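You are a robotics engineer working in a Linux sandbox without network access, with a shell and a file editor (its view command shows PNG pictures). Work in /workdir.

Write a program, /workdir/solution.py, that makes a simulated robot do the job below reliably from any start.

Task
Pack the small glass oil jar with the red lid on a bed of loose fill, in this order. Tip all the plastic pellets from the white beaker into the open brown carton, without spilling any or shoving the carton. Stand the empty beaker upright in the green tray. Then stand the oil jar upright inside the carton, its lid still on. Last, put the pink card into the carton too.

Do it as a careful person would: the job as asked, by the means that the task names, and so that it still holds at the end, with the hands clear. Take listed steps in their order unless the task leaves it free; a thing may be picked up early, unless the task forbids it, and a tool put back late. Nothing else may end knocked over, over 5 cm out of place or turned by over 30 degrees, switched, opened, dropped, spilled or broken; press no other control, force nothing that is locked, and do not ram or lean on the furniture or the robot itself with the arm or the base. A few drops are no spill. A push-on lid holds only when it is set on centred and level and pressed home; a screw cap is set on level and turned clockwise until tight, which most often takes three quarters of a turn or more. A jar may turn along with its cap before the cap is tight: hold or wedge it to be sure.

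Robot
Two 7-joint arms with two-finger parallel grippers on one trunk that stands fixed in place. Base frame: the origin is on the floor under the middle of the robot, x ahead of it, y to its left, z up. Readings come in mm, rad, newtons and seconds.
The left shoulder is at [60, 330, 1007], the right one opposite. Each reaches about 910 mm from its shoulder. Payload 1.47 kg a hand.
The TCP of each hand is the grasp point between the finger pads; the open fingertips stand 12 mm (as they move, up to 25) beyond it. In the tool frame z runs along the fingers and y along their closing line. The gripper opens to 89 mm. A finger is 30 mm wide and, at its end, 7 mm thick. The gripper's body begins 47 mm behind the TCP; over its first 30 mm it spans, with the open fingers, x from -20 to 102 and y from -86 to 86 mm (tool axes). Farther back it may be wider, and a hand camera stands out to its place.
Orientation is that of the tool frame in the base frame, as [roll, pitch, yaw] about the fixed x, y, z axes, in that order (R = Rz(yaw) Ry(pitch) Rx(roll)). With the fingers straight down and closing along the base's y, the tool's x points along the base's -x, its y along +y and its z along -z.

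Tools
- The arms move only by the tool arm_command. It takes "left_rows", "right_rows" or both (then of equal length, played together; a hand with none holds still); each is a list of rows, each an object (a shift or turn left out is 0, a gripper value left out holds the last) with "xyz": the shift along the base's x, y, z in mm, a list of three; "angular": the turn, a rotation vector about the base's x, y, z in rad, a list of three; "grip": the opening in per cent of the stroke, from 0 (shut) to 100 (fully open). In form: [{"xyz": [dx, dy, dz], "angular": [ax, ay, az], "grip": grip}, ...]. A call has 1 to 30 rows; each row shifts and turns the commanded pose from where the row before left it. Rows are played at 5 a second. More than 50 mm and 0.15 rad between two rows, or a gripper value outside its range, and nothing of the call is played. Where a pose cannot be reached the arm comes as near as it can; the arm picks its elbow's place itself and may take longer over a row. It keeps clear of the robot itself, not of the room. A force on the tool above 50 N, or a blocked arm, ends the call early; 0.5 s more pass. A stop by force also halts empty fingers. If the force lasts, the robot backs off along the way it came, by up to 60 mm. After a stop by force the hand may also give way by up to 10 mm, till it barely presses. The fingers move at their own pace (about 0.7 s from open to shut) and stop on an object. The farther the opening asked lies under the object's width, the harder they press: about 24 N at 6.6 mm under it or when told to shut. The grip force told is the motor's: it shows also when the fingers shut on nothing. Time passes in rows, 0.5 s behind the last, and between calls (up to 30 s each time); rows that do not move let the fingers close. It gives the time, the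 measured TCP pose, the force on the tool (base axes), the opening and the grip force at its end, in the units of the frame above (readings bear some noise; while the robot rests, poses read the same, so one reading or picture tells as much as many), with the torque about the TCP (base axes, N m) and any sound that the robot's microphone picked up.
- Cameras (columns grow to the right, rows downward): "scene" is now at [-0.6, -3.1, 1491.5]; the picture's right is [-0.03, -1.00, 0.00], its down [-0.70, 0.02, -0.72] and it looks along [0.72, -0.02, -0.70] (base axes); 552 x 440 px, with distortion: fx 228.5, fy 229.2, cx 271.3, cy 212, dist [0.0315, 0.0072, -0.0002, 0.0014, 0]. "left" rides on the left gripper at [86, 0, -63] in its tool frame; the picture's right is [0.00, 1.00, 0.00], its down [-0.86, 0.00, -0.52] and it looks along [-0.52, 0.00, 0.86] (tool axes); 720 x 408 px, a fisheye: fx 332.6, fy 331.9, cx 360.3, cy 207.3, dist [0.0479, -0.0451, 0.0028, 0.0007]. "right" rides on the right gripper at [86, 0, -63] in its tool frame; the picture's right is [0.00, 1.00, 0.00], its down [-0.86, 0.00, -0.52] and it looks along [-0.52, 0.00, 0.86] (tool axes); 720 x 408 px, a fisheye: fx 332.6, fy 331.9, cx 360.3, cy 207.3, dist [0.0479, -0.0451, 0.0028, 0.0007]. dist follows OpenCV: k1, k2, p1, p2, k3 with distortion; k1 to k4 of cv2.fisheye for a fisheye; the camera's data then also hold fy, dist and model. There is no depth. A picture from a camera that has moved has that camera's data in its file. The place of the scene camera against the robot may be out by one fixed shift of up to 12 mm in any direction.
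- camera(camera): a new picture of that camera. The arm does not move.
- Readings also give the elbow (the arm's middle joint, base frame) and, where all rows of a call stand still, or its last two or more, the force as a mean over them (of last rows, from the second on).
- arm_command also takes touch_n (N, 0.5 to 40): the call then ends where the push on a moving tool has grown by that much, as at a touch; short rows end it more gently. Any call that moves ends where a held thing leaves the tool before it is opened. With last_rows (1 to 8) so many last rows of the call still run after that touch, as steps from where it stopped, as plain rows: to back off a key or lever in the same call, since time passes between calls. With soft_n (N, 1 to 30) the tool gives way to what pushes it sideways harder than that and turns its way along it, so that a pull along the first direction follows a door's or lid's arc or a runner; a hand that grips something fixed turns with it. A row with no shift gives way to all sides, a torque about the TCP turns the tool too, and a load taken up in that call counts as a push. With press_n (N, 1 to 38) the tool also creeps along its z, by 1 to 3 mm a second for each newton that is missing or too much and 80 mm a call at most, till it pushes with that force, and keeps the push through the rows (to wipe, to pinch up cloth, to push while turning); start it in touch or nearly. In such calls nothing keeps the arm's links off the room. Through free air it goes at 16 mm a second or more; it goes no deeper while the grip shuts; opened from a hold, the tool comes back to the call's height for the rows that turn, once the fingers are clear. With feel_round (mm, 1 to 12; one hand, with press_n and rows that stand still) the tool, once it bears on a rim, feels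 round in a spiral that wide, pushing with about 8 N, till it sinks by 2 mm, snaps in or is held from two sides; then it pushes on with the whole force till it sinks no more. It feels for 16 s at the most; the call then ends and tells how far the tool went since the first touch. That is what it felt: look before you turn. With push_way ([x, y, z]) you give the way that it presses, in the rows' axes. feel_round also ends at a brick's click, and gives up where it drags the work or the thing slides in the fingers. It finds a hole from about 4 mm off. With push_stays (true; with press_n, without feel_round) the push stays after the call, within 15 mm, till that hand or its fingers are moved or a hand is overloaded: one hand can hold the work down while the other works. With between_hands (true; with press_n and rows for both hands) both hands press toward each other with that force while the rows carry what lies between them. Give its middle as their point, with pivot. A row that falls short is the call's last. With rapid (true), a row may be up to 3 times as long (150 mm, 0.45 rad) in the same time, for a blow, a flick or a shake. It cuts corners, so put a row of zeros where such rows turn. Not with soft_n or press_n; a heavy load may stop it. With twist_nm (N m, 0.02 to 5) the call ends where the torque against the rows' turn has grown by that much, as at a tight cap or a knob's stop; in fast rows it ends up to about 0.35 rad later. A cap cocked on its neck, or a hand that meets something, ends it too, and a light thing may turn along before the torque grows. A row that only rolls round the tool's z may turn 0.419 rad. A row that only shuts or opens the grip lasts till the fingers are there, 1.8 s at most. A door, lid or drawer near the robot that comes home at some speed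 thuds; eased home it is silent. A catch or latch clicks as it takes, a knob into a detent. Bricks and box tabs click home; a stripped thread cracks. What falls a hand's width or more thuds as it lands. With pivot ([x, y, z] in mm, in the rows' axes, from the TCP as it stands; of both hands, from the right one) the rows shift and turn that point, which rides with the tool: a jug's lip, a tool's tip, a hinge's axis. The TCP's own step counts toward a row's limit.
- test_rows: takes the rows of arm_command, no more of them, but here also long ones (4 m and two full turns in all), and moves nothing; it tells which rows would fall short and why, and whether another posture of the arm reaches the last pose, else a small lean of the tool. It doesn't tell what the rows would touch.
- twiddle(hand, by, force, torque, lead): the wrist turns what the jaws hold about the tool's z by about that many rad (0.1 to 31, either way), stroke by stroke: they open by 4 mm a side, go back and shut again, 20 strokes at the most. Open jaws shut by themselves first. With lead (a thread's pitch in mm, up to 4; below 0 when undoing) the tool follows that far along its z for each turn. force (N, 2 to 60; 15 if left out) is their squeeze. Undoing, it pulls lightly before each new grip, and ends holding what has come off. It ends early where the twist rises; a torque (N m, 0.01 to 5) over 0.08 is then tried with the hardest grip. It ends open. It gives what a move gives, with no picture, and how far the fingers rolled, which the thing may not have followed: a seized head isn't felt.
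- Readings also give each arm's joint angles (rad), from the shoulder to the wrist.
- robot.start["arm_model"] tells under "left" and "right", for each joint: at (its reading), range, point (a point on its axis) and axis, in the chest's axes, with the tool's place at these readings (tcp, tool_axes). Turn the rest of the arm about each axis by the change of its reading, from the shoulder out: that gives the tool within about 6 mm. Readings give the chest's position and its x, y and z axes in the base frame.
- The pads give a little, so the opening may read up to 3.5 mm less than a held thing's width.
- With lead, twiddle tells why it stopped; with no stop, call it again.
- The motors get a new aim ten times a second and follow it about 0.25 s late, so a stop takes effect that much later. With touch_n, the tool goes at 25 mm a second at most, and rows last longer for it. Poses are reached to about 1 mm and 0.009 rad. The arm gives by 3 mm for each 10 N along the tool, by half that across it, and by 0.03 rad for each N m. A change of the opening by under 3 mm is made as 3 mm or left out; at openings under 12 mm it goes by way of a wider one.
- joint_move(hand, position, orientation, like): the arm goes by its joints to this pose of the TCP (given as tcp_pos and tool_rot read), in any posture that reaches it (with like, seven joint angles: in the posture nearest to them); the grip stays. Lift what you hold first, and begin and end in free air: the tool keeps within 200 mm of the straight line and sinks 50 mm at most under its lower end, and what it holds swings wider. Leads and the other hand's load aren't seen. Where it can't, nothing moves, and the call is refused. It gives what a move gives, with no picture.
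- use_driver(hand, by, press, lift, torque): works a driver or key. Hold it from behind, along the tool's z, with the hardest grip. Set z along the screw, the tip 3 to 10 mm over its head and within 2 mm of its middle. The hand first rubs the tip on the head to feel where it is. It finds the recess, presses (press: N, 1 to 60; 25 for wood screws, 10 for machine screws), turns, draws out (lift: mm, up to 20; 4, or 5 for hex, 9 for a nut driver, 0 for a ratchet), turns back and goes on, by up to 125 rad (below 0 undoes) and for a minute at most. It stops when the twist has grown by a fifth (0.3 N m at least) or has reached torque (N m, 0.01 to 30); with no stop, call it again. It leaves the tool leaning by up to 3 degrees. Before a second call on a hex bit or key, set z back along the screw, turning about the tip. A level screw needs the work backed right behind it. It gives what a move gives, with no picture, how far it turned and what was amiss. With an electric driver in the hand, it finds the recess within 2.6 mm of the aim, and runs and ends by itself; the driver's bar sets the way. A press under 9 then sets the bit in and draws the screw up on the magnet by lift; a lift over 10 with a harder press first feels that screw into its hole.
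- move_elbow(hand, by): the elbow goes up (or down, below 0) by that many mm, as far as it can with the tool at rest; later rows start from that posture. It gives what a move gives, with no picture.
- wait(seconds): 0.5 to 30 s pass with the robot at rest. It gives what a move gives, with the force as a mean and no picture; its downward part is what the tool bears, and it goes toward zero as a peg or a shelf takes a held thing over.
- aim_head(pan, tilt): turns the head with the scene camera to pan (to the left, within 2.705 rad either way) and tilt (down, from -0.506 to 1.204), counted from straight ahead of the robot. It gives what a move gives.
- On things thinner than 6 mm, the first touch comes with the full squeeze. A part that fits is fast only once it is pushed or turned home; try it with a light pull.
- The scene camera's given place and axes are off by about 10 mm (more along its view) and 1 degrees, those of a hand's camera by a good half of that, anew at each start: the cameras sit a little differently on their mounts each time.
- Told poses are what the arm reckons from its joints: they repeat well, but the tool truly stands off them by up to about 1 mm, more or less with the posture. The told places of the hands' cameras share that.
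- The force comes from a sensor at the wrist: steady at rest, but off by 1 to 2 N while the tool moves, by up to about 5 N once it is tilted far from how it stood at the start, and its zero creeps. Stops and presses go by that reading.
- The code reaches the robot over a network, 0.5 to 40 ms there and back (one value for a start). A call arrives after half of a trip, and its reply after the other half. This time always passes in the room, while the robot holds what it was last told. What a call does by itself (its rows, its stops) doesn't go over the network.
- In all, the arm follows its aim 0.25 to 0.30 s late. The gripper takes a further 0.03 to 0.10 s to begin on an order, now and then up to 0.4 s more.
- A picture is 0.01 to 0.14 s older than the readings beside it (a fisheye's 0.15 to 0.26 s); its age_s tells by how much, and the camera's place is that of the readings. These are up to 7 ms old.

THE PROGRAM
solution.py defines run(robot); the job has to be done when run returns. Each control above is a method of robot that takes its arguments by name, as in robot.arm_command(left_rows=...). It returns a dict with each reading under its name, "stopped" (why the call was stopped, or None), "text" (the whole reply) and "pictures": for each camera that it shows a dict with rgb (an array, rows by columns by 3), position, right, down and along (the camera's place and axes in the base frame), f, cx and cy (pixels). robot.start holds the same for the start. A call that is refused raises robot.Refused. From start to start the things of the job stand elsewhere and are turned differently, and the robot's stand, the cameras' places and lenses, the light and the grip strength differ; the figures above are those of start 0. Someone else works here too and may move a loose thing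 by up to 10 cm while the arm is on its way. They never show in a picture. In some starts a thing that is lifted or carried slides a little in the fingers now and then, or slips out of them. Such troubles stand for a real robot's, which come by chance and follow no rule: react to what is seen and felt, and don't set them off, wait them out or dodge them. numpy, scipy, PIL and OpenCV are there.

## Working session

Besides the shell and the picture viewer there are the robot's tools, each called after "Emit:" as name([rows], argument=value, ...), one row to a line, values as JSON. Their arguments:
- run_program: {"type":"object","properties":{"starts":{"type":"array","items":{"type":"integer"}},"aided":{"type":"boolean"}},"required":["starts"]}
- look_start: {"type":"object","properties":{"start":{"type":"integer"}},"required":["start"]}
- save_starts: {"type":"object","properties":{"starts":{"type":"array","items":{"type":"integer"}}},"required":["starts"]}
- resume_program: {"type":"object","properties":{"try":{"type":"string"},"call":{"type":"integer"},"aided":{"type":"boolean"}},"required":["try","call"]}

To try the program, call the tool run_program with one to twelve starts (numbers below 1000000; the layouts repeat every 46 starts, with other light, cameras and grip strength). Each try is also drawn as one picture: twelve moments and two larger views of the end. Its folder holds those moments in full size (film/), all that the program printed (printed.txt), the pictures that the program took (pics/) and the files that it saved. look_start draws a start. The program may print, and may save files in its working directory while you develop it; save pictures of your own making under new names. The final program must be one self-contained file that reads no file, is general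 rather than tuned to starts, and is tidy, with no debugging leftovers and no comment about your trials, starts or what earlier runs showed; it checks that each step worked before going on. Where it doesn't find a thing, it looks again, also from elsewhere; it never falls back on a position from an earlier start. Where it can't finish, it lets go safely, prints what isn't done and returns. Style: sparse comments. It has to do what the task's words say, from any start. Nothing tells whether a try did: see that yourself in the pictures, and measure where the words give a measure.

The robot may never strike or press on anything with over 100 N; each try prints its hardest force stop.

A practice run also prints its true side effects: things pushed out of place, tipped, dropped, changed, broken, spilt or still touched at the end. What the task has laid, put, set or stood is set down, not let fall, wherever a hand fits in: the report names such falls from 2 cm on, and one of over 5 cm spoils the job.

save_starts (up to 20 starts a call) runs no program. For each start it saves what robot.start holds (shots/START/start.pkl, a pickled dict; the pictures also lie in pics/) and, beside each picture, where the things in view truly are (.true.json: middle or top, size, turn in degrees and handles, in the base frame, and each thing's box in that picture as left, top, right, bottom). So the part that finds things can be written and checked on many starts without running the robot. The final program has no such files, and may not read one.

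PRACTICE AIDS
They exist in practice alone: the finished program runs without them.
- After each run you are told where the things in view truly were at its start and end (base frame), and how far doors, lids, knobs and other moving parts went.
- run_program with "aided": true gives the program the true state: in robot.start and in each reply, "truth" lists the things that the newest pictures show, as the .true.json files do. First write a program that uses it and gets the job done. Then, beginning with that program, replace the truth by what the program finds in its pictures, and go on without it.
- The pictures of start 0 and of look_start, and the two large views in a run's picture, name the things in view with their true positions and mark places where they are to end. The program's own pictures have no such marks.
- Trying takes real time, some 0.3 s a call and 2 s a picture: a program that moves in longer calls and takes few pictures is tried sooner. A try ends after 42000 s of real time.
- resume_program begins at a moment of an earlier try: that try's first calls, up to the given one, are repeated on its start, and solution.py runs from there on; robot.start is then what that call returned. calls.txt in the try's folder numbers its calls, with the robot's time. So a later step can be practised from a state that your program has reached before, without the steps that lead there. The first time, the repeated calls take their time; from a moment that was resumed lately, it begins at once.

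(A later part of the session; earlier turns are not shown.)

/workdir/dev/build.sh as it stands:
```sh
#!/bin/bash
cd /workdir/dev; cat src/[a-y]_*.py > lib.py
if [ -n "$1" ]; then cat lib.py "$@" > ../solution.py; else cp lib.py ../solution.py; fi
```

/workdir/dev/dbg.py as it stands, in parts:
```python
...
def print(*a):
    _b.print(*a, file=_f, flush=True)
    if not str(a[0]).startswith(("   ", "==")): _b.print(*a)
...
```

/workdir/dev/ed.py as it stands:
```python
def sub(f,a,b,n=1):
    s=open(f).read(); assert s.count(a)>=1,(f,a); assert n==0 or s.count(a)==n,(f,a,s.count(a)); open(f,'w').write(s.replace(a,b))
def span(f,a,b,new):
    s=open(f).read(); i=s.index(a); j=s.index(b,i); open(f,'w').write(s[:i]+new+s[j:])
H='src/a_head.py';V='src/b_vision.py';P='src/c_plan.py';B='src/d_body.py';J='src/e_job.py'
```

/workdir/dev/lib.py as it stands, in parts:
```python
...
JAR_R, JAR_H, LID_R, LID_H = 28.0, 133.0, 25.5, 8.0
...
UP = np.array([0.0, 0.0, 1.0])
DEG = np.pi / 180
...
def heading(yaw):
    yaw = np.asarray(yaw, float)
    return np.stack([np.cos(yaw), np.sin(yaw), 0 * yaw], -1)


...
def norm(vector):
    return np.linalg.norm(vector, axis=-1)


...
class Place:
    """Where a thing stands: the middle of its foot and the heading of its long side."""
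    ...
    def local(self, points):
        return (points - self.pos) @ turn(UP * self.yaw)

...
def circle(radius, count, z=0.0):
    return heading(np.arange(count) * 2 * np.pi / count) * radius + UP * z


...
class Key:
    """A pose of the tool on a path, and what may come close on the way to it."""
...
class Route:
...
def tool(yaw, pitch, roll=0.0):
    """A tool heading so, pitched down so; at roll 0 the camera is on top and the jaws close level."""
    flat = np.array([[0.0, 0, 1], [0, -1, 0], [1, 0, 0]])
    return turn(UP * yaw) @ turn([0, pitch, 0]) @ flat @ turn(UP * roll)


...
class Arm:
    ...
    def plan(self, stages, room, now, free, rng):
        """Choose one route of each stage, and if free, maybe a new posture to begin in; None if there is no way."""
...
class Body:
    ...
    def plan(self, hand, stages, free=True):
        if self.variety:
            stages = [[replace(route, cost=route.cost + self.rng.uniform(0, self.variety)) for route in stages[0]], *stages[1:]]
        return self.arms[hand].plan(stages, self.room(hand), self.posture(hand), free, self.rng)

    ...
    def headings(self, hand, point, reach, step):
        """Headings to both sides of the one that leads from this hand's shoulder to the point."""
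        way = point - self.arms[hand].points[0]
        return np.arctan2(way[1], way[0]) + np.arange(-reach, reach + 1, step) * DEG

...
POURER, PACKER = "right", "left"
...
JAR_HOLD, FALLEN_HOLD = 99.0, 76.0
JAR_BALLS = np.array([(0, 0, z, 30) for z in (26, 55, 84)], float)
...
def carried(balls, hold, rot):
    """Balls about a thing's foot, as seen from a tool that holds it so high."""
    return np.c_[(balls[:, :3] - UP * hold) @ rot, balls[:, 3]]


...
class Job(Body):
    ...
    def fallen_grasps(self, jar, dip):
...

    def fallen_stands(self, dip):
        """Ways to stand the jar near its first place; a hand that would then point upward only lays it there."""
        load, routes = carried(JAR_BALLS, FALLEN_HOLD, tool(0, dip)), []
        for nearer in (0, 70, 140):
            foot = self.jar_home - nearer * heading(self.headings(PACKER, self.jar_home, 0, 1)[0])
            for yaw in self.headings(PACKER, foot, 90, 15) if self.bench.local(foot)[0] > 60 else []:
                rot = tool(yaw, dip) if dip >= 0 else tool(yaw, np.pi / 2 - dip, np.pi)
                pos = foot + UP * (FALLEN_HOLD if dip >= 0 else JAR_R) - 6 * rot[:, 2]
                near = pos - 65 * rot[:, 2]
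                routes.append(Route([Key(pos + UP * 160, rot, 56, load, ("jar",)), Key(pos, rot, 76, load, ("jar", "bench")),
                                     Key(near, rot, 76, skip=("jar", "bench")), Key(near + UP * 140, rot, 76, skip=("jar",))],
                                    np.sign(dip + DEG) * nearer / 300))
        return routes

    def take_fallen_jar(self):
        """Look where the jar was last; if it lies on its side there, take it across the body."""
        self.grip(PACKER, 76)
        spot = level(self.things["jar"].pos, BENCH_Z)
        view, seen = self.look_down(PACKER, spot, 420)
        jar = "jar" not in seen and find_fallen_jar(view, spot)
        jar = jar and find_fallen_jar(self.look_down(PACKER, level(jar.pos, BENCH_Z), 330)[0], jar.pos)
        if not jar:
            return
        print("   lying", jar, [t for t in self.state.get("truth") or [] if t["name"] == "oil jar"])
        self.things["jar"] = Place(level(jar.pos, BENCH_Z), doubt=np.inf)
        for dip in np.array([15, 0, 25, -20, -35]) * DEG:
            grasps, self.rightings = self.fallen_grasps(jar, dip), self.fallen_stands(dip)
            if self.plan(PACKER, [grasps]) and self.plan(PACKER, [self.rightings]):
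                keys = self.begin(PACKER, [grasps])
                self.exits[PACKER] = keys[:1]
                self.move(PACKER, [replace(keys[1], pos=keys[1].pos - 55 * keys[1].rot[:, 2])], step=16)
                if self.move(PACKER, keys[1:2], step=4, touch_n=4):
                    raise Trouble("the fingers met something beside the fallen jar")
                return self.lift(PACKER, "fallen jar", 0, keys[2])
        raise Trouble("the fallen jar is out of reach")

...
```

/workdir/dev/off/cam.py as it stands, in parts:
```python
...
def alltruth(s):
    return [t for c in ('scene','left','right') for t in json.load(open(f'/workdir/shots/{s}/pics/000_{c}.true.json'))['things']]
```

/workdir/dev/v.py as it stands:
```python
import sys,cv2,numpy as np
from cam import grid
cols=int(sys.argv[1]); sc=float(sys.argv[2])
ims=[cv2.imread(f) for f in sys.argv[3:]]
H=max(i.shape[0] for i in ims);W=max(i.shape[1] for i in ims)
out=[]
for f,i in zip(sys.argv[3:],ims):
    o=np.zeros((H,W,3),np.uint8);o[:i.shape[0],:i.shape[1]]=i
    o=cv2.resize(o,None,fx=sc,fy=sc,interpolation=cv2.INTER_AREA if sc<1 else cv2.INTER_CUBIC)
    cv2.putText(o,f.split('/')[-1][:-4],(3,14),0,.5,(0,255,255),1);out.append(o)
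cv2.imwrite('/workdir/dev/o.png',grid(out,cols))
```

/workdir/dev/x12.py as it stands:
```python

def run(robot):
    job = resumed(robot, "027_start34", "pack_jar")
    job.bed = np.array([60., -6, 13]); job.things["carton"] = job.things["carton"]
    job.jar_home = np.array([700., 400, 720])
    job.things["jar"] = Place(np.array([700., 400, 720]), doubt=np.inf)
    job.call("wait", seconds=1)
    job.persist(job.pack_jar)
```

```bash
cd /workdir/dev; python3 - <<'E'
from ed import *
span(J,'    def fallen_stands','    def take_fallen_jar','''    def fallen_stands(self, dip):
        """Ways to stand the jar near its first place, or, if the hand would then point up, to lay it there handily."""
        load, routes = carried(JAR_BALLS, FALLEN_HOLD, tool(0, dip)), []
        spots = [self.jar_home + offset for offset in np.vstack([np.zeros(3), circle(70, 6)])]
        for foot in (spot for spot in spots if self.bench.local(spot)[0] > 45):
            for yaw in self.headings(PACKER, foot, 90, 30):
                rot, pos, cost = tool(yaw, dip), foot + UP * FALLEN_HOLD, norm(foot - self.jar_home) / 150
                if dip < 0:
                    rot, pos = tool(yaw, np.pi / 2 - dip, np.pi), foot + UP * JAR_R
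                    laid = Place(pos - (JAR_H - FALLEN_HOLD) * heading(yaw), yaw)
                    cost = (self.plan(PACKER, [self.fallen_grasps(laid, 15 * DEG)]) or [np.inf])[0]
                pos, near = pos - 6 * rot[:, 2], pos - 70 * rot[:, 2]
                keys = [Key(pos + UP * 160, rot, 56, load, ("jar",)), Key(pos, rot, 76, load, ("jar", "bench")),
                        Key(near, rot, 76, skip=("jar", "bench")), Key(near + UP * 140, rot, 76, skip=("jar",))]
                routes.append(Route(keys, cost))
        return routes

''')
sub(J,'''            grasps, self.rightings = self.fallen_grasps(jar, dip), self.fallen_stands(dip)
            if self.plan(PACKER, [grasps]) and self.plan(PACKER, [self.rightings]):
''','''            grasps = self.fallen_grasps(jar, dip)
            self.rightings = self.plan(PACKER, [grasps]) and self.fallen_stands(dip)
            if self.rightings and self.plan(PACKER, [self.rightings]):
''')
E
./build.sh dbg.py x12.py; python3 - <<'E'
import pickle,glob,numpy as np
from lib import *
for d in sorted(glob.glob('/workdir/runs/027_*')):
    n,s=pickle.load(open(d+'/state_pack_jar.pkl','rb')); b=Place(*s['bench']); print(d[-7:], b.local(s['things']['jar'][0]).round(), b.local(s['things']['carton'][0]).round())
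E
```

```text
start15 [198. 522.   0.] [153. 149.   0.]
start22 [147. 542.   0.] [102. 264.   0.]
start25 [ 71. 430.   0.] [106. 161.   0.]
start26 [ 82. 459.   0.] [108. 214.   0.]
start27 [ 89. 542.   0.] [218. 321.   0.]
start28 [143. 506.   0.] [132. 224.   0.]
start29 [161. 510.   0.] [146. 180.   0.]
start30 [173. 549.   0.] [111. 325.   0.]
start31 [197. 523.   0.] [ 89. 185.   0.]
start32 [ 49. 511.   0.] [162. 138.   0.]
start33 [ 24. 397.   0.] [146. 137.   0.]
start34 [ 96. 568.   0.] [117. 285.   0.]
```

Emit:
resume_program(try="027_start34", call=87, aided=true)

```text
start 34: the program ran to its end; ended at 288 s after 81 calls; force stops 0; side effects: none; picture: runs/034_start34/film.png
truly, at the start (base frame, mm): pellet beaker middle [652.0, -177.0, 785.0], turned -36.0 degrees; packing carton middle [514.0, 190.0, 780.0], turned 146.0 degrees; tray middle [793.0, -382.0, 737.0], turned 135.0 degrees; oil jar middle [699.0, 401.0, 782.0], turned -37.0 degrees; lot card middle [455.0, -78.0, 721.0], turned 147.0 degrees
truly, at the end (base frame, mm): pellet beaker middle [797.0, -388.0, 789.0], turned -83.0 degrees; packing carton middle [514.0, 190.0, 780.0], turned 146.0 degrees; tray middle [793.0, -382.0, 737.0], turned 135.0 degrees; oil jar middle [563.0, 149.0, 798.0], turned -101.0 degrees; lot card middle [455.0, -78.0, 721.0], turned 147.0 degrees; lid middle [563.0, 149.0, 865.0], turned -101.0 degrees; brass contact middle [742.0, 64.0, 727.0], turned -142.0 degrees; brass contact middle [802.0, 252.0, 727.0], turned 102.0 degrees; brass contact middle [827.0, 64.0, 727.0], turned -135.0 degrees; brass contact middle [792.0, -28.0, 727.0], turned -134.0 degrees; brass contact middle [830.0, 291.0, 727.0], turned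 -54.0 degrees; work lamp plug middle [677.0, 526.0, 860.0], turned 45.0 degrees; brass contact middle [872.0, 253.0, 727.0], turned 50.0 degrees; brass contact middle [892.0, 211.0, 727.0], turned -7.0 degrees
```

```bash
cd /workdir/runs; cat $(ls -d 0*_start34 | tail -1)/dbg.txt | grep -vE "   plan|   look|fallen 0|grip" | cut -c1-130 | head -60
```

```text
   step pack_jar at call 63
   lying Place(pos=array([859.5, 398.2, 748. ]), yaw=np.float64(3.1764992386296798), doubt=0.0) [{'name': 'oil jar', 'centre': [79
   MOVED 78 arm_command jar [ 0. -4.  0.] to [791. 396. 751.] tilt 86 yaw -86.0
   MOVED 79 arm_command jar [-1.  0. 12.] to [790. 396. 763.] tilt 86 yaw -86.0
   MOVED 80 arm_command jar [  1.   0. 179.] to [791. 396. 942.] tilt 86 yaw -86.0
   MOVED 81 joint_move jar [-41. -34. -19.] to [750. 362. 923.] tilt 96 yaw -54.0
   MOVED 82 joint_move jar [-41. -22. -11.] to [709. 340. 912.] tilt 96 yaw -14.0
   MOVED 83 joint_move jar [-38. -10.  -1.] to [671. 330. 911.] tilt 86 yaw 33.0
   MOVED 84 arm_command jar [  -1.    0. -117.] to [670. 330. 794.] tilt 86 yaw 33.0
   MOVED 85 arm_command jar [  1.   0. -46.] to [671. 330. 748.] tilt 89 yaw 32.0
   stop 85 arm_command stopped in row 29 (left hand): TOUCH [([0.1, -0.2, -1.9], [0.03, 0.02, 0.01], [666.2, 337.5, 748.2])]
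   rise fallen jar -5.4
   MOVED 86 arm_command jar [-4. -2.  0.] to [667. 328. 748.] tilt 89 yaw 32.0
   lying Place(pos=array([633.3, 385.3, 748. ]), yaw=np.float64(5.270894341022875), doubt=0.0) [{'name': 'oil jar', 'centre': [667
   MOVED 100 arm_command jar [-1.  0. 12.] to [668. 328. 759.] tilt 90 yaw 32.0
   MOVED 101 arm_command jar [  1.   0. 179.] to [669. 328. 938.] tilt 90 yaw 32.0
   MOVED 102 joint_move jar [-19. -24. -16.] to [650. 304. 922.] tilt 93 yaw -9.0
   MOVED 103 joint_move jar [ -5. -10.  -1.] to [645. 294. 921.] tilt 78 yaw -39.0
   MOVED 104 joint_move jar [ 8. 10.  9.] to [653. 304. 930.] tilt 43 yaw -68.0
   MOVED 105 joint_move jar [13. 36. 14.] to [666. 340. 944.] tilt 0 yaw -80.0
   MOVED 106 arm_command jar [   0.   -1. -122.] to [666. 339. 822.] tilt 1 yaw -80.0
   MOVED 107 arm_command jar [  0.   0. -39.] to [666. 339. 783.] tilt 1 yaw -80.0
   stop 107 arm_command stopped in row 25 (left hand): TOUCH [([0.1, -0.5, 0.4], [0.12, 0.09, 0.03], [660.3, 342.2, 799.4])]
   rise fallen jar 1.8
   INHAND 128 jar [-1.5 -0.1 37. ] tilt 0 tooltilt -90 0 w 55.7
   sag 0
   sag 0
   stop 138 arm_command stopped in row 26 (left hand): TOUCH [([-0.3, -0.3, 1.0], [0.01, -0.02, 0.01], [564.5, 147.4, 834.0])]
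   rise jar 2.0
   lean 0.2706558104567752
```

```bash
cd /workdir/dev; ./build.sh dbg.py; cd ../runs; for d in 026_* 027_*; do echo "$d $(grep 'INHAND.*card' $d/dbg.txt | sed -E 's/.*INHAND ([0-9]+) card (\[[^]]*\]) tilt ([0-9]+).* w (.*)/\1\2t\3/' | tr -s ' ' | tr '\n' ' ') $(grep -E 'rise card|pink|lean' $d/dbg.txt | cut -c1-18 | tr -s ' ' | tr '\n' ' ')"; done | cut -c1-220
```

```text
026_start13 128[41.3 0.2 32.5]t0 131[44.7 -0.1 35.7]t99 134[42.9 -0.1 41. ]t67 140[48.8 -3. 43.3]t48   lean 1.23450515  rise card 15.4  pink 1.09165022 
026_start15  
026_start21 143[-1.5 0.2 59.6]t0 150[-0.9 5.3 59.6]t57   lean 2.77437677  rise card 1.2  pink 1.05803638 
026_start22 178[27. 0.8 39.9]t0 188[26.5 -5.2 41.4]t59   lean 5.98963654  rise card 0.1  pink 1.07485959 
026_start23 120[-1. -0.2 56.1]t0 126[-3.4 -0.1 59.4]t62 131[-4.2 -4.5 59.5]t56   lean 4.22223391  rise card 1.3  pink 1.10997154 
026_start24 134[-18.1 -0.5 55.4]t0 146[-17.7 5.5 55.2]t57   lean 1.77826887  rise card -0.3  pink 1.02617688 
027_start15 123[-19.6 0.4 56.5]t0 127[-16.2 0.2 59.8]t154 129[-19. 0. 64.2]t62 134[-17.4 -5.8 66.4]t58   lean 3.73449111  rise card 9.3  pink 1.05620162 
027_start22 149[38.7 0.9 29.3]t0 161[38.9 -6.4 30.1]t58   lean 0.86230500  rise card -0.7  pink 1.06417409 
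027_start25 132[24.9 0.9 42.6]t0 141[24.4 5.2 44.3]t59   lean 1.08894439  rise card 4.4  pink 1.07168583 
027_start26 171[-1.3 0. 58.3]t0 182[-1.4 -5.1 58.2]t56   lean 1.01517118  pink 0.0  pink 0.0  rise card -0.0  pink 1.09141601 
027_start27 119[-20.7 0.5 54.3]t0 121[-18.5 0.4 55.9]t29 128[-21.1 -0.2 60.3]t62 130[-20.7 -6. 62.3]t58   lean 0.75905538  rise card 6.6  pink 1.03475548 
027_start28 125[-20.9 0.2 55.3]t0 127[-17.7 0.5 58. ]t65 129[-16. -0.2 59.8]t91 135[-14.5 -7.1 61.8]t59   lean 0.53786550  rise card 5.1  pink 1.04679288 
027_start29 129[41.5 0.3 35. ]t0 136[40.8 5.5 35.9]t59   lean 0.99906536  rise card 4.3  pink 1.04465900 
027_start30 125[40.8 -0.1 31.6]t0 136[41.1 -4.9 32.1]t59   lean 1.10732328  rise card 0.5  pink 1.10451639 
027_start31 125[-1.1 -0. 57.8]t0 128[ 3.5 0.4 57.8]t61 137[ 6.1 -5.1 57.4]t56   lean 1.19769490  rise card 1.6  pink 1.11608763 
027_start32 180[12.8 0. 56.2]t0 182[10. 0.1 56.3]t37 183[ 6. -0.6 57.8]t54 184[ 4.6 0.3 60. ]t62 189[ 1.5 6. 62.6]t60   lean 1.53793196  pink 0.0  pink 0.0  rise card 8.0  pink 1.08766654 
027_start33  
027_start34  
```

Emit:
run_program(starts=[33,34,35,36,37,38,39,40,41,42,43,44], aided=true)

```text
start 33: the program ran to its end; ended at 231 s after 161 calls; force stops 0; side effects: none; picture: runs/035_start33/film.png
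truly, at the start (base frame, mm): pellet beaker middle [615.0, -18.0, 785.0], turned -118.0 degrees; packing carton middle [430.0, 64.0, 780.0], turned 41.0 degrees; tray middle [711.0, -236.0, 737.0], turned 145.0 degrees; oil jar middle [518.0, 335.0, 782.0], turned -137.0 degrees; lot card middle [509.0, -85.0, 721.0], turned -135.0 degrees; lid middle [518.0, 335.0, 849.0], turned -137.0 degrees
truly, at the end (base frame, mm): pellet beaker middle [716.0, -232.0, 789.0], turned -128.0 degrees; packing carton middle [430.0, 64.0, 780.0], turned 41.0 degrees; tray middle [711.0, -236.0, 737.0], turned 145.0 degrees; oil jar middle [471.0, 111.0, 798.0], turned -179.0 degrees; lot card middle [509.0, -85.0, 721.0], turned -135.0 degrees; lid middle [472.0, 112.0, 864.0], turned -179.0 degrees
pack_card: the card or the bench's edge does not show
pack_card: the card or the bench's edge does not show
pack_card: the card or the bench's edge does not show
pack_card: the card or the bench's edge does not show
pack_card: the card or the bench's edge does not show
pack_card: the card or the bench's edge does not show
pack_card: the card or the bench's edge does not show
Not done: putting the card into the carton; the last check.

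start 34: the program ran to its end; ended at 274 s after 155 calls; force stops 0; side effects: none; picture: runs/035_start34/film.png
truly, at the start (base frame, mm): pellet beaker middle [652.0, -177.0, 785.0], turned -36.0 degrees; packing carton middle [514.0, 190.0, 780.0], turned 146.0 degrees; tray middle [793.0, -382.0, 737.0], turned 135.0 degrees; oil jar middle [699.0, 401.0, 782.0], turned -37.0 degrees; lot card middle [455.0, -78.0, 721.0], turned 147.0 degrees
truly, at the end (base frame, mm): pellet beaker middle [800.0, -386.0, 789.0], turned -88.0 degrees; packing carton middle [514.0, 190.0, 780.0], turned 146.0 degrees; tray middle [793.0, -382.0, 737.0], turned 135.0 degrees; oil jar middle [561.0, 153.0, 798.0], turned -106.0 degrees; lot card middle [446.0, 235.0, 726.0], turned -129.0 degrees; lid middle [560.0, 153.0, 864.0], turned -106.0 degrees
Done.

start 35: the program ran to its end; ended at 310 s after 173 calls; force stops 0; side effects: none; picture: runs/035_start35/film.png
truly, at the start (base frame, mm): pellet beaker middle [655.0, -141.0, 785.0], turned -151.0 degrees; packing carton middle [492.0, 142.0, 780.0], turned -129.0 degrees; tray middle [865.0, -326.0, 737.0], turned -63.0 degrees; oil jar middle [703.0, 274.0, 782.0], turned 45.0 degrees; lot card middle [602.0, -30.0, 721.0], turned -142.0 degrees
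truly, at the end (base frame, mm): pellet beaker middle [872.0, -318.0, 789.0], turned 159.0 degrees; packing carton middle [492.0, 142.0, 780.0], turned -129.0 degrees; tray middle [865.0, -326.0, 737.0], turned -63.0 degrees; oil jar middle [528.0, 195.0, 798.0], turned 33.0 degrees; lot card middle [473.0, 84.0, 733.0], turned 165.0 degrees; lid middle [527.0, 195.0, 865.0], turned 33.0 degrees
pack_card: the card was moved
Done.

start 36: the program ran to its end; ended at 262 s after 162 calls; force stops 0; side effects: none; picture: runs/035_start36/film.png
truly, at the start (base frame, mm): pellet beaker middle [624.0, -21.0, 785.0], turned -131.0 degrees; packing carton middle [466.0, 125.0, 780.0], turned -52.0 degrees; tray middle [736.0, -347.0, 737.0], turned 131.0 degrees; oil jar middle [653.0, 270.0, 782.0], turned 40.0 degrees; lot card middle [549.0, -219.0, 721.0], turned -27.0 degrees; lid middle [653.0, 270.0, 849.0], turned 40.0 degrees
truly, at the end (base frame, mm): pellet beaker middle [743.0, -346.0, 789.0], turned 173.0 degrees; packing carton middle [466.0, 125.0, 780.0], turned -52.0 degrees; tray middle [736.0, -347.0, 737.0], turned 131.0 degrees; oil jar middle [420.0, 184.0, 798.0], turned 38.0 degrees; lot card middle [475.0, 115.0, 726.0], turned 35.0 degrees; lid middle [420.0, 183.0, 865.0], turned 38.0 degrees; work lamp plug middle [641.0, 490.0, 860.0], turned 45.0 degrees
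Done.

start 37: the program ran to its end; ended at 343 s after 206 calls; force stops 0; side effects: none; picture: runs/035_start37/film.png
truly, at the start (base frame, mm): pellet beaker middle [699.0, -170.0, 785.0], turned -172.0 degrees; packing carton middle [435.0, 49.0, 780.0], turned -128.0 degrees; tray middle [861.0, -457.0, 737.0], turned 124.0 degrees; oil jar middle [598.0, 265.0, 782.0], turned 108.0 degrees; lot card middle [523.0, -199.0, 721.0], turned 150.0 degrees; lid middle [598.0, 265.0, 849.0], turned 108.0 degrees
truly, at the end (base frame, mm): pellet beaker middle [863.0, -455.0, 789.0], turned 139.0 degrees; packing carton middle [435.0, 49.0, 780.0], turned -128.0 degrees; tray middle [861.0, -457.0, 737.0], turned 124.0 degrees; oil jar middle [472.0, 100.0, 798.0], turned 81.0 degrees; lot card middle [389.0, -17.0, 726.0], turned -43.0 degrees; lid middle [471.0, 100.0, 864.0], turned 81.0 degrees
pack_jar: the jar slid in the fingers
pack_card: the card was moved
Done.

start 38: the program ran to its end; ended at 262 s after 156 calls; force stops 0; side effects: none; picture: runs/035_start38/film.png
truly, at the start (base frame, mm): pellet beaker middle [673.0, -83.0, 785.0], turned 106.0 degrees; packing carton middle [480.0, 127.0, 780.0], turned -124.0 degrees; tray middle [827.0, -332.0, 737.0], turned -37.0 degrees; oil jar middle [600.0, 296.0, 782.0], turned 30.0 degrees; lot card middle [577.0, -189.0, 721.0], turned -68.0 degrees; lid middle [600.0, 296.0, 849.0], turned 30.0 degrees
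truly, at the end (base frame, mm): pellet beaker middle [833.0, -330.0, 789.0], turned 51.0 degrees; packing carton middle [480.0, 127.0, 780.0], turned -124.0 degrees; tray middle [827.0, -332.0, 737.0], turned -37.0 degrees; oil jar middle [517.0, 185.0, 798.0], turned 35.0 degrees; lot card middle [470.0, 67.0, 731.0], turned -152.0 degrees; lid middle [518.0, 185.0, 864.0], turned 35.0 degrees
Done.

start 39: the program ran to its end; ended at 221 s after 140 calls; force stops 0; side effects: none; picture: runs/035_start39/film.png
truly, at the start (base frame, mm): pellet beaker middle [458.0, -7.0, 785.0], turned -128.0 degrees; packing carton middle [556.0, 183.0, 780.0], turned 124.0 degrees; tray middle [839.0, -338.0, 737.0], turned 121.0 degrees; oil jar middle [660.0, 430.0, 782.0], turned 43.0 degrees; lot card middle [648.0, -177.0, 721.0], turned -39.0 degrees
truly, at the end (base frame, mm): pellet beaker middle [846.0, -336.0, 789.0], turned -152.0 degrees; packing carton middle [556.0, 183.0, 780.0], turned 124.0 degrees; tray middle [839.0, -338.0, 737.0], turned 121.0 degrees; oil jar middle [660.0, 430.0, 782.0], turned 43.0 degrees; lot card middle [648.0, -177.0, 721.0], turned -39.0 degrees; lid middle [660.0, 430.0, 849.0], turned 43.0 degrees
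pack_jar: stopped in row 3 (left hand): the arm was blocked (forearm on something outside); the commanded pose is now the measured one
pack_jar: stopped in row 5 (left hand): the arm was blocked; the commanded pose is now the measured one
pack_jar: stopped in row 4 (left hand): the arm was blocked; the commanded pose is now the measured one
pack_jar: stopped in row 7 (left hand): the arm was blocked; the commanded pose is now the measured one
pack_jar: stopped in row 3 (left hand): the arm was blocked (forearm on something outside); the commanded pose is now the measured one
pack_jar: stopped in row 6 (left hand): the arm was blocked; the commanded pose is now the measured one
pack_jar: stopped in row 6 (left hand): the arm was blocked; the commanded pose is now the measured one
Not done: standing the jar in the carton; putting the card into the carton; the last check.

start 40: the program ran to its end; ended at 278 s after 159 calls; force stops 0; side effects: none; picture: runs/035_start40/film.png
truly, at the start (base frame, mm): pellet beaker middle [651.0, -191.0, 785.0], turned -99.0 degrees; packing carton middle [566.0, 165.0, 780.0], turned 152.0 degrees; tray middle [844.0, -372.0, 737.0], turned -14.0 degrees; oil jar middle [756.0, 270.0, 782.0], turned -101.0 degrees; lot card middle [445.0, 3.0, 721.0], turned 146.0 degrees
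truly, at the end (base frame, mm): pellet beaker middle [849.0, -376.0, 789.0], turned -153.0 degrees; packing carton middle [566.0, 165.0, 780.0], turned 152.0 degrees; tray middle [841.0, -374.0, 737.0], turned -14.0 degrees; oil jar middle [633.0, 137.0, 798.0], turned -143.0 degrees; lot card middle [493.0, 203.0, 726.0], turned -123.0 degrees; lid middle [633.0, 137.0, 864.0], turned -143.0 degrees
Done.

start 41: the program ran to its end; ended at 265 s after 157 calls; force stops 0; side effects: none; picture: runs/035_start41/film.png
truly, at the start (base frame, mm): pellet beaker middle [625.0, -167.0, 785.0], turned 65.0 degrees; packing carton middle [576.0, 238.0, 780.0], turned 161.0 degrees; tray middle [805.0, -263.0, 737.0], turned 136.0 degrees; oil jar middle [689.0, 459.0, 782.0], turned 172.0 degrees; lot card middle [418.0, 39.0, 721.0], turned 155.0 degrees
truly, at the end (base frame, mm): pellet beaker middle [809.0, -262.0, 789.0], turned 27.0 degrees; packing carton middle [576.0, 238.0, 780.0], turned 161.0 degrees; tray middle [805.0, -263.0, 737.0], turned 136.0 degrees; oil jar middle [639.0, 220.0, 798.0], turned 121.0 degrees; lot card middle [496.0, 262.0, 726.0], turned -114.0 degrees; lid middle [639.0, 220.0, 864.0], turned 121.0 degrees
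Done.

start 42: the program ran to its end; ended at 255 s after 156 calls; force stops 0; side effects: none; picture: runs/035_start42/film.png
truly, at the start (base frame, mm): pellet beaker middle [577.0, -170.0, 785.0], turned 56.0 degrees; packing carton middle [444.0, 125.0, 780.0], turned -35.0 degrees; tray middle [699.0, -348.0, 737.0], turned 130.0 degrees; oil jar middle [595.0, 270.0, 782.0], turned -27.0 degrees; lot card middle [474.0, -120.0, 721.0], turned -135.0 degrees; lid middle [595.0, 270.0, 849.0], turned -27.0 degrees
truly, at the end (base frame, mm): pellet beaker middle [698.0, -353.0, 789.0], turned 26.0 degrees; packing carton middle [444.0, 125.0, 780.0], turned -35.0 degrees; tray middle [699.0, -348.0, 737.0], turned 130.0 degrees; oil jar middle [396.0, 146.0, 798.0], turned -68.0 degrees; lot card middle [494.0, 98.0, 733.0], turned -122.0 degrees; lid middle [397.0, 145.0, 864.0], turned -68.0 degrees; work lamp plug middle [641.0, 490.0, 860.0], turned 45.0 degrees
Done.

start 43: the program ran to its end; ended at 297 s after 179 calls; force stops 0; side effects: none; picture: runs/035_start43/film.png
truly, at the start (base frame, mm): pellet beaker middle [637.0, -42.0, 785.0], turned 180.0 degrees; packing carton middle [496.0, 192.0, 780.0], turned -49.0 degrees; tray middle [766.0, -295.0, 737.0], turned -17.0 degrees; oil jar middle [656.0, 250.0, 782.0], turned -60.0 degrees; lot card middle [576.0, -165.0, 721.0], turned -35.0 degrees
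truly, at the end (base frame, mm): pellet beaker middle [768.0, -292.0, 789.0], turned 140.0 degrees; packing carton middle [496.0, 192.0, 780.0], turned -49.0 degrees; tray middle [766.0, -295.0, 737.0], turned -17.0 degrees; oil jar middle [533.0, 146.0, 798.0], turned -117.0 degrees; lot card middle [439.0, 253.0, 726.0], turned 36.0 degrees; lid middle [532.0, 146.0, 864.0], turned -117.0 degrees
pack_card: the card is not where it was
Done.

start 44: the program ran to its end; ended at 274 s after 151 calls; force stops 0; side effects: none; picture: runs/035_start44/film.png
truly, at the start (base frame, mm): pellet beaker middle [608.0, -130.0, 785.0], turned 3.0 degrees; packing carton middle [443.0, 115.0, 780.0], turned -138.0 degrees; tray middle [756.0, -312.0, 737.0], turned -50.0 degrees; oil jar middle [668.0, 236.0, 782.0], turned 123.0 degrees; lot card middle [474.0, -120.0, 721.0], turned -135.0 degrees
truly, at the end (base frame, mm): pellet beaker middle [764.0, -303.0, 789.0], turned -31.0 degrees; packing carton middle [443.0, 115.0, 780.0], turned -138.0 degrees; tray middle [756.0, -312.0, 737.0], turned -50.0 degrees; oil jar middle [488.0, 165.0, 798.0], turned 97.0 degrees; lot card middle [417.0, 57.0, 726.0], turned 42.0 degrees; lid middle [488.0, 166.0, 865.0], turned 97.0 degrees; work lamp plug middle [641.0, 490.0, 860.0], turned 45.0 degrees
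Done.
```

```bash
cd /workdir/runs; awk '/step pack_card/{p=1} p' 035_start33/dbg.txt | grep -E "look|edge" | sed -E 's/(carton|tray|beaker|jar) \[[^]]*\]( tilt[0-9]+)?//g' | head -12 | cut -c1-140; echo; awk '/step pack_jar/{p=1} p' 035_start39/dbg.txt | head -32 | cut -c1-230; cd ../dev; python3 v.py 2 0.9 $(ls ../runs/035_start33/pics/*right.png | tail -3 | head -2)
```

```text
   look 102 t=166 from [ 323. -382. 1207.]     card [0.4 1.7]
   look 106 t=174 from [ 480. -109. 1040.]    card [-0.2 -1. ]
   edge 0.28 -45.0 234.97477420263033
pack_card: the card or the bench's edge does not show
   look 110 t=178 from [ 480. -109. 1040.]    card [-0.2 -1. ]
   look 114 t=181 from [ 481. -110. 1040.]   card [-0.1 -0.8]
   edge 0.24 -45.5 235.5120561319684
pack_card: the card or the bench's edge does not show
   look 118 t=185 from [ 481. -110. 1040.]   card [-0.1 -0.9]
   look 122 t=190 from [ 477. -113. 1040.] card [ 1.  -0.8]
   edge 0.25 -45.24999999999999 236.01168500515263
pack_card: the card or the bench's edge does not show

   step pack_jar at call 62
   plan [3] (0.35, [-0.0, -0.6, -0.0, 2.0, 0.2, 1.6, 1.9]) (0.1s)
   plan [14] (0.04, 'direct') (0.2s)
   look 68 t=118 from [ 553.  184. 1121.] carton [-1.1 -0.3]
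   bed 0.888249 [-68.   6.   9.] 8567.773
   grip 69 left 89.0 0.0 [0.0, -0.8, 0.4] [540.6, 146.3, 1011.3]
   look 71 t=120 from [ 553.  184. 1121.] carton [-0.9 -0.2]
   look 73 t=122 from [ 315. -375. 1208.] carton [-0.9 -0.2] tray [1.6 3.1] beaker [-1.4  0.4] jar [-1.3 -2.5] card [2.5 2.9]
   plan [13, 13] (0.34, 'direct') (1.0s)
   plan [13, 13] (0.6, [0.2, 0.5, -0.5, 1.4, 0.2, 1.3, -1.7]) (0.8s)
   plan [13, 13] (0.34, 'direct') (1.1s)
   look 76 t=131 from [ 673.  334. 1052.] jar [ 1.5 -2.1]
   stop 77 arm_command stopped in row 3 (left hand): the arm was blocked (forearm on something outside) [([-0.3, -0.4, -0.3], [0.06, -0.04, 0.0], [649.7, 416.4, 978.2])]
pack_jar: stopped in row 3 (left hand): the arm was blocked (forearm on something outside); the commanded pose is now the measured one
   stop 79 arm_command stopped in row 3 (left hand): the arm was blocked (forearm on something outside) [([-0.1, -0.1, -0.1], [0.01, -0.01, 0.0], [649.2, 414.7, 978.8])]
   plan [3] (0.0, 'direct') (0.0s)
   grip 81 left 89.0 0.1 [-0.1, 0.0, 0.1] [649.2, 414.8, 978.8]
   look 83 t=140 from [ 664.  323. 1051.] jar [ 1.5 -2. ]
   plan [13, 13] (0.21, 'direct') (1.0s)
   plan [13, 13] (0.37, [-0.1, 0.5, -0.1, 1.4, 0.0, 1.3, -1.6]) (0.7s)
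   plan [13, 13] (0.21, 'direct') (1.0s)
   look 86 t=145 from [ 718.  354. 1051.] jar [ 1.2 -1.8]
   stop 87 arm_command stopped in row 5 (left hand): the arm was blocked [([-0.3, 0.1, 0.0], [-0.02, -0.04, 0.0], [652.6, 418.7, 967.5])]
pack_jar: stopped in row 5 (left hand): the arm was blocked; the commanded pose is now the measured one
   plan [3] (0.0, 'direct') (0.0s)
   grip 91 left 89.0 0.1 [0.0, 0.0, -0.1] [659.5, 427.1, 977.6]
   look 93 t=153 from [ 718.  355. 1049.] jar [ 1.5 -1.9]
   plan [13, 13] (0.2, 'direct') (1.0s)
   plan [13, 13] (0.38, [-0.1, 0.5, -0.1, 1.4, 0.0, 1.3, -1.6]) (0.8s)
   plan [13, 13] (0.2, 'direct') (1.0s)
   look 96 t=158 from [ 718.  355. 1049.] jar [ 1.8 -1.9]
   stop 97 arm_command stopped in row 4 (left hand): the arm was blocked [([0.0, 0.1, -0.2], [-0.03, 0.0, -0.01], [653.6, 419.5, 976.4])]
```

View /workdir/dev/o.png

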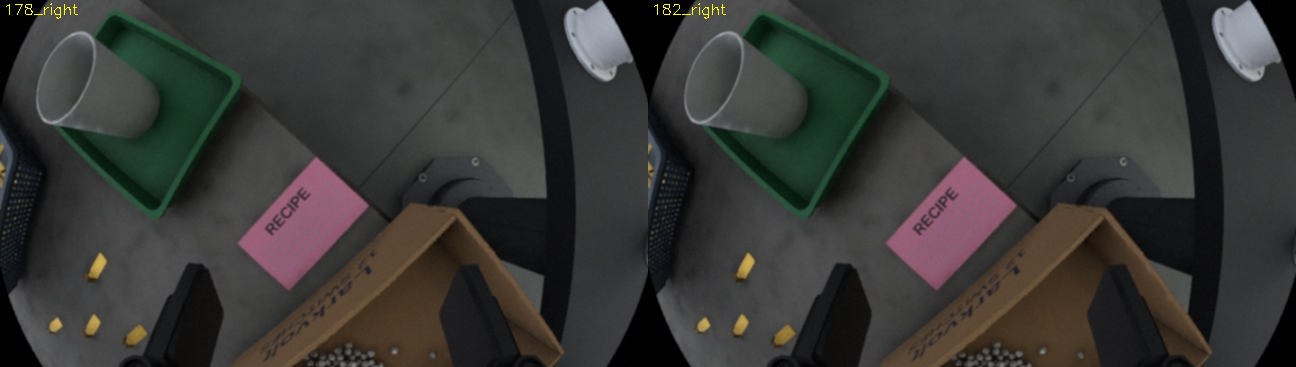

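View /workdir/runs/035_start39/film.png

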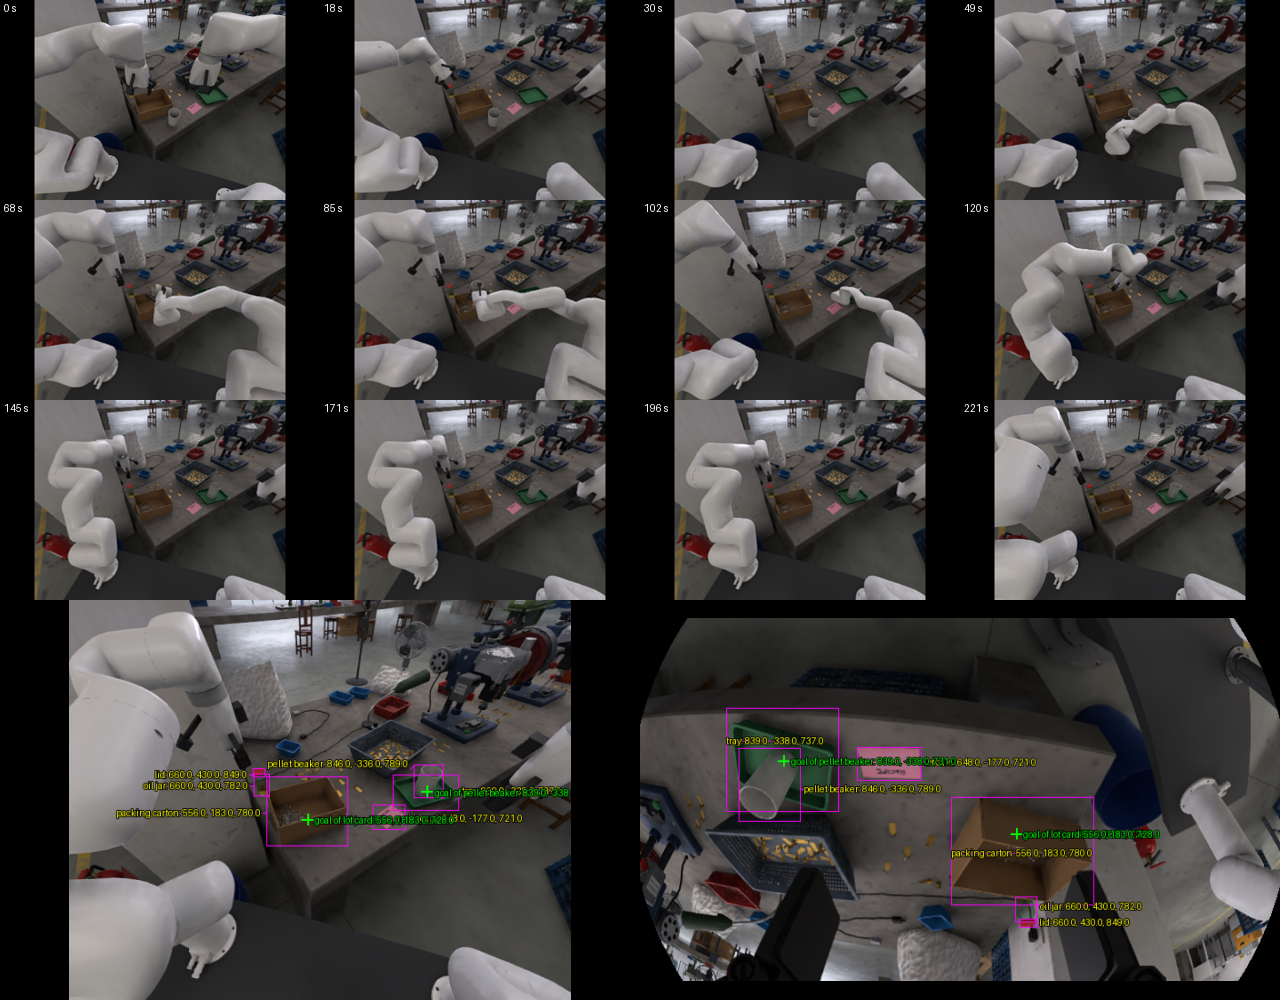

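```bash
cd /workdir/runs; grep -h "side" 035_*/dbg.txt | grep -v stop | tr -s ' ' | cut -c1-18 | tr '\n' ';'; echo; grep -c . 035_start39/calls.txt; cd ../dev; cat > t29.py <<'E'
import pickle,glob,numpy as np,cam
from lib import *
np.set_printoptions(precision=1,suppress=True,linewidth=200)
for d in sorted(glob.glob('/workdir/runs/035_*')):
    n,s=pickle.load(open(d+'/state_pack_jar.pkl','rb')); b=Place(*s['bench']); k=int(d.split('start')[1])
    T={t['name']:t for t in cam.alltruth(k)}
    pl=T.get('work lamp plug')
    print(d[-7:], 'bench',b.pos[:2], round(b.yaw/DEG,1),'u,v',b.pos@heading(-45*DEG),b.pos@heading(45*DEG), 'jar',b.local(s['things']['jar'][0])[:2], 'plug', pl and b.local(np.array(pl['centre'],float))[:2], pl and pl['centre'])
E
python3 t29.py; python3 v.py 2 0.9 $(ls ../runs/035_start39/pics/*left.png | sed -n 3p) $(ls ../runs/035_start39/pics/*left.png | sed -n 4p)  $(ls ../runs/035_start39/pics/*left.png | tail -2 | head -1) ../runs/035_start39/pics/000_scene.png
```

```text
 side 0.34 109.768; side 0.36 111.619; side 0.6 113.0669; side 0.03 22.4303; side 0.37 158.697; side 0.52 110.619; side 0.48 112.350; side 0.32 165.619; side 0.02 24.1699; side 0.34 110.834; side 0.04 58.9484; side 0.6 108.7652;
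140
start33 bench [228.4  63.6] -43.5 u,v 116.5749503255161 206.4934687981654 jar [ 22.5 396.9] plug None None
start34 bench [227.1  69.2] -45.0 u,v 111.619407771256 209.48737341529167 jar [ 96.3 567.5] plug None None
start35 bench [278.5 115.4] -44.5 u,v 115.3358040302363 278.4841505880328 jar [193.5 414.6] plug None None
start36 bench [159.7  89.5] -46.5 u,v 49.61270941998289 176.19566767690813 jar [210.  484.9] plug None None
start37 bench [238.6  23.8] -46.5 u,v 151.8918799471842 185.52150684921176 jar [ 72.4 427.7] plug None None
start38 bench [239.1  82.6] -45.0 u,v 110.6194077712559 227.4873734152916 jar [105.9 406.8] plug None None
start39 bench [261.2 108.8] -46.0 u,v 107.81263832770449 261.6294020424666 jar [ 46.8 507.3] plug None None
start40 bench [289.3  55.1] -45.0 u,v 165.61940777125594 243.48737341529161 jar [178.2 483.8] plug None None
start41 bench [254.  165.4] -44.0 u,v 62.7023857288371 296.5676913948853 jar [107.6 512.4] plug None None
start42 bench [214.7  54.7] -44.5 u,v 113.10385338490065 190.46132175189055 jar [120.5 420.8] plug None None
start43 bench [209.9 125.3] -43.5 u,v 59.75647778103296 237.01659409214233 jar [235.6 398.8] plug None None
start44 bench [218.8  61.8] -44.5 u,v 111.03411725478534 198.44356406540723 jar [199.1 439.1] plug None None
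```

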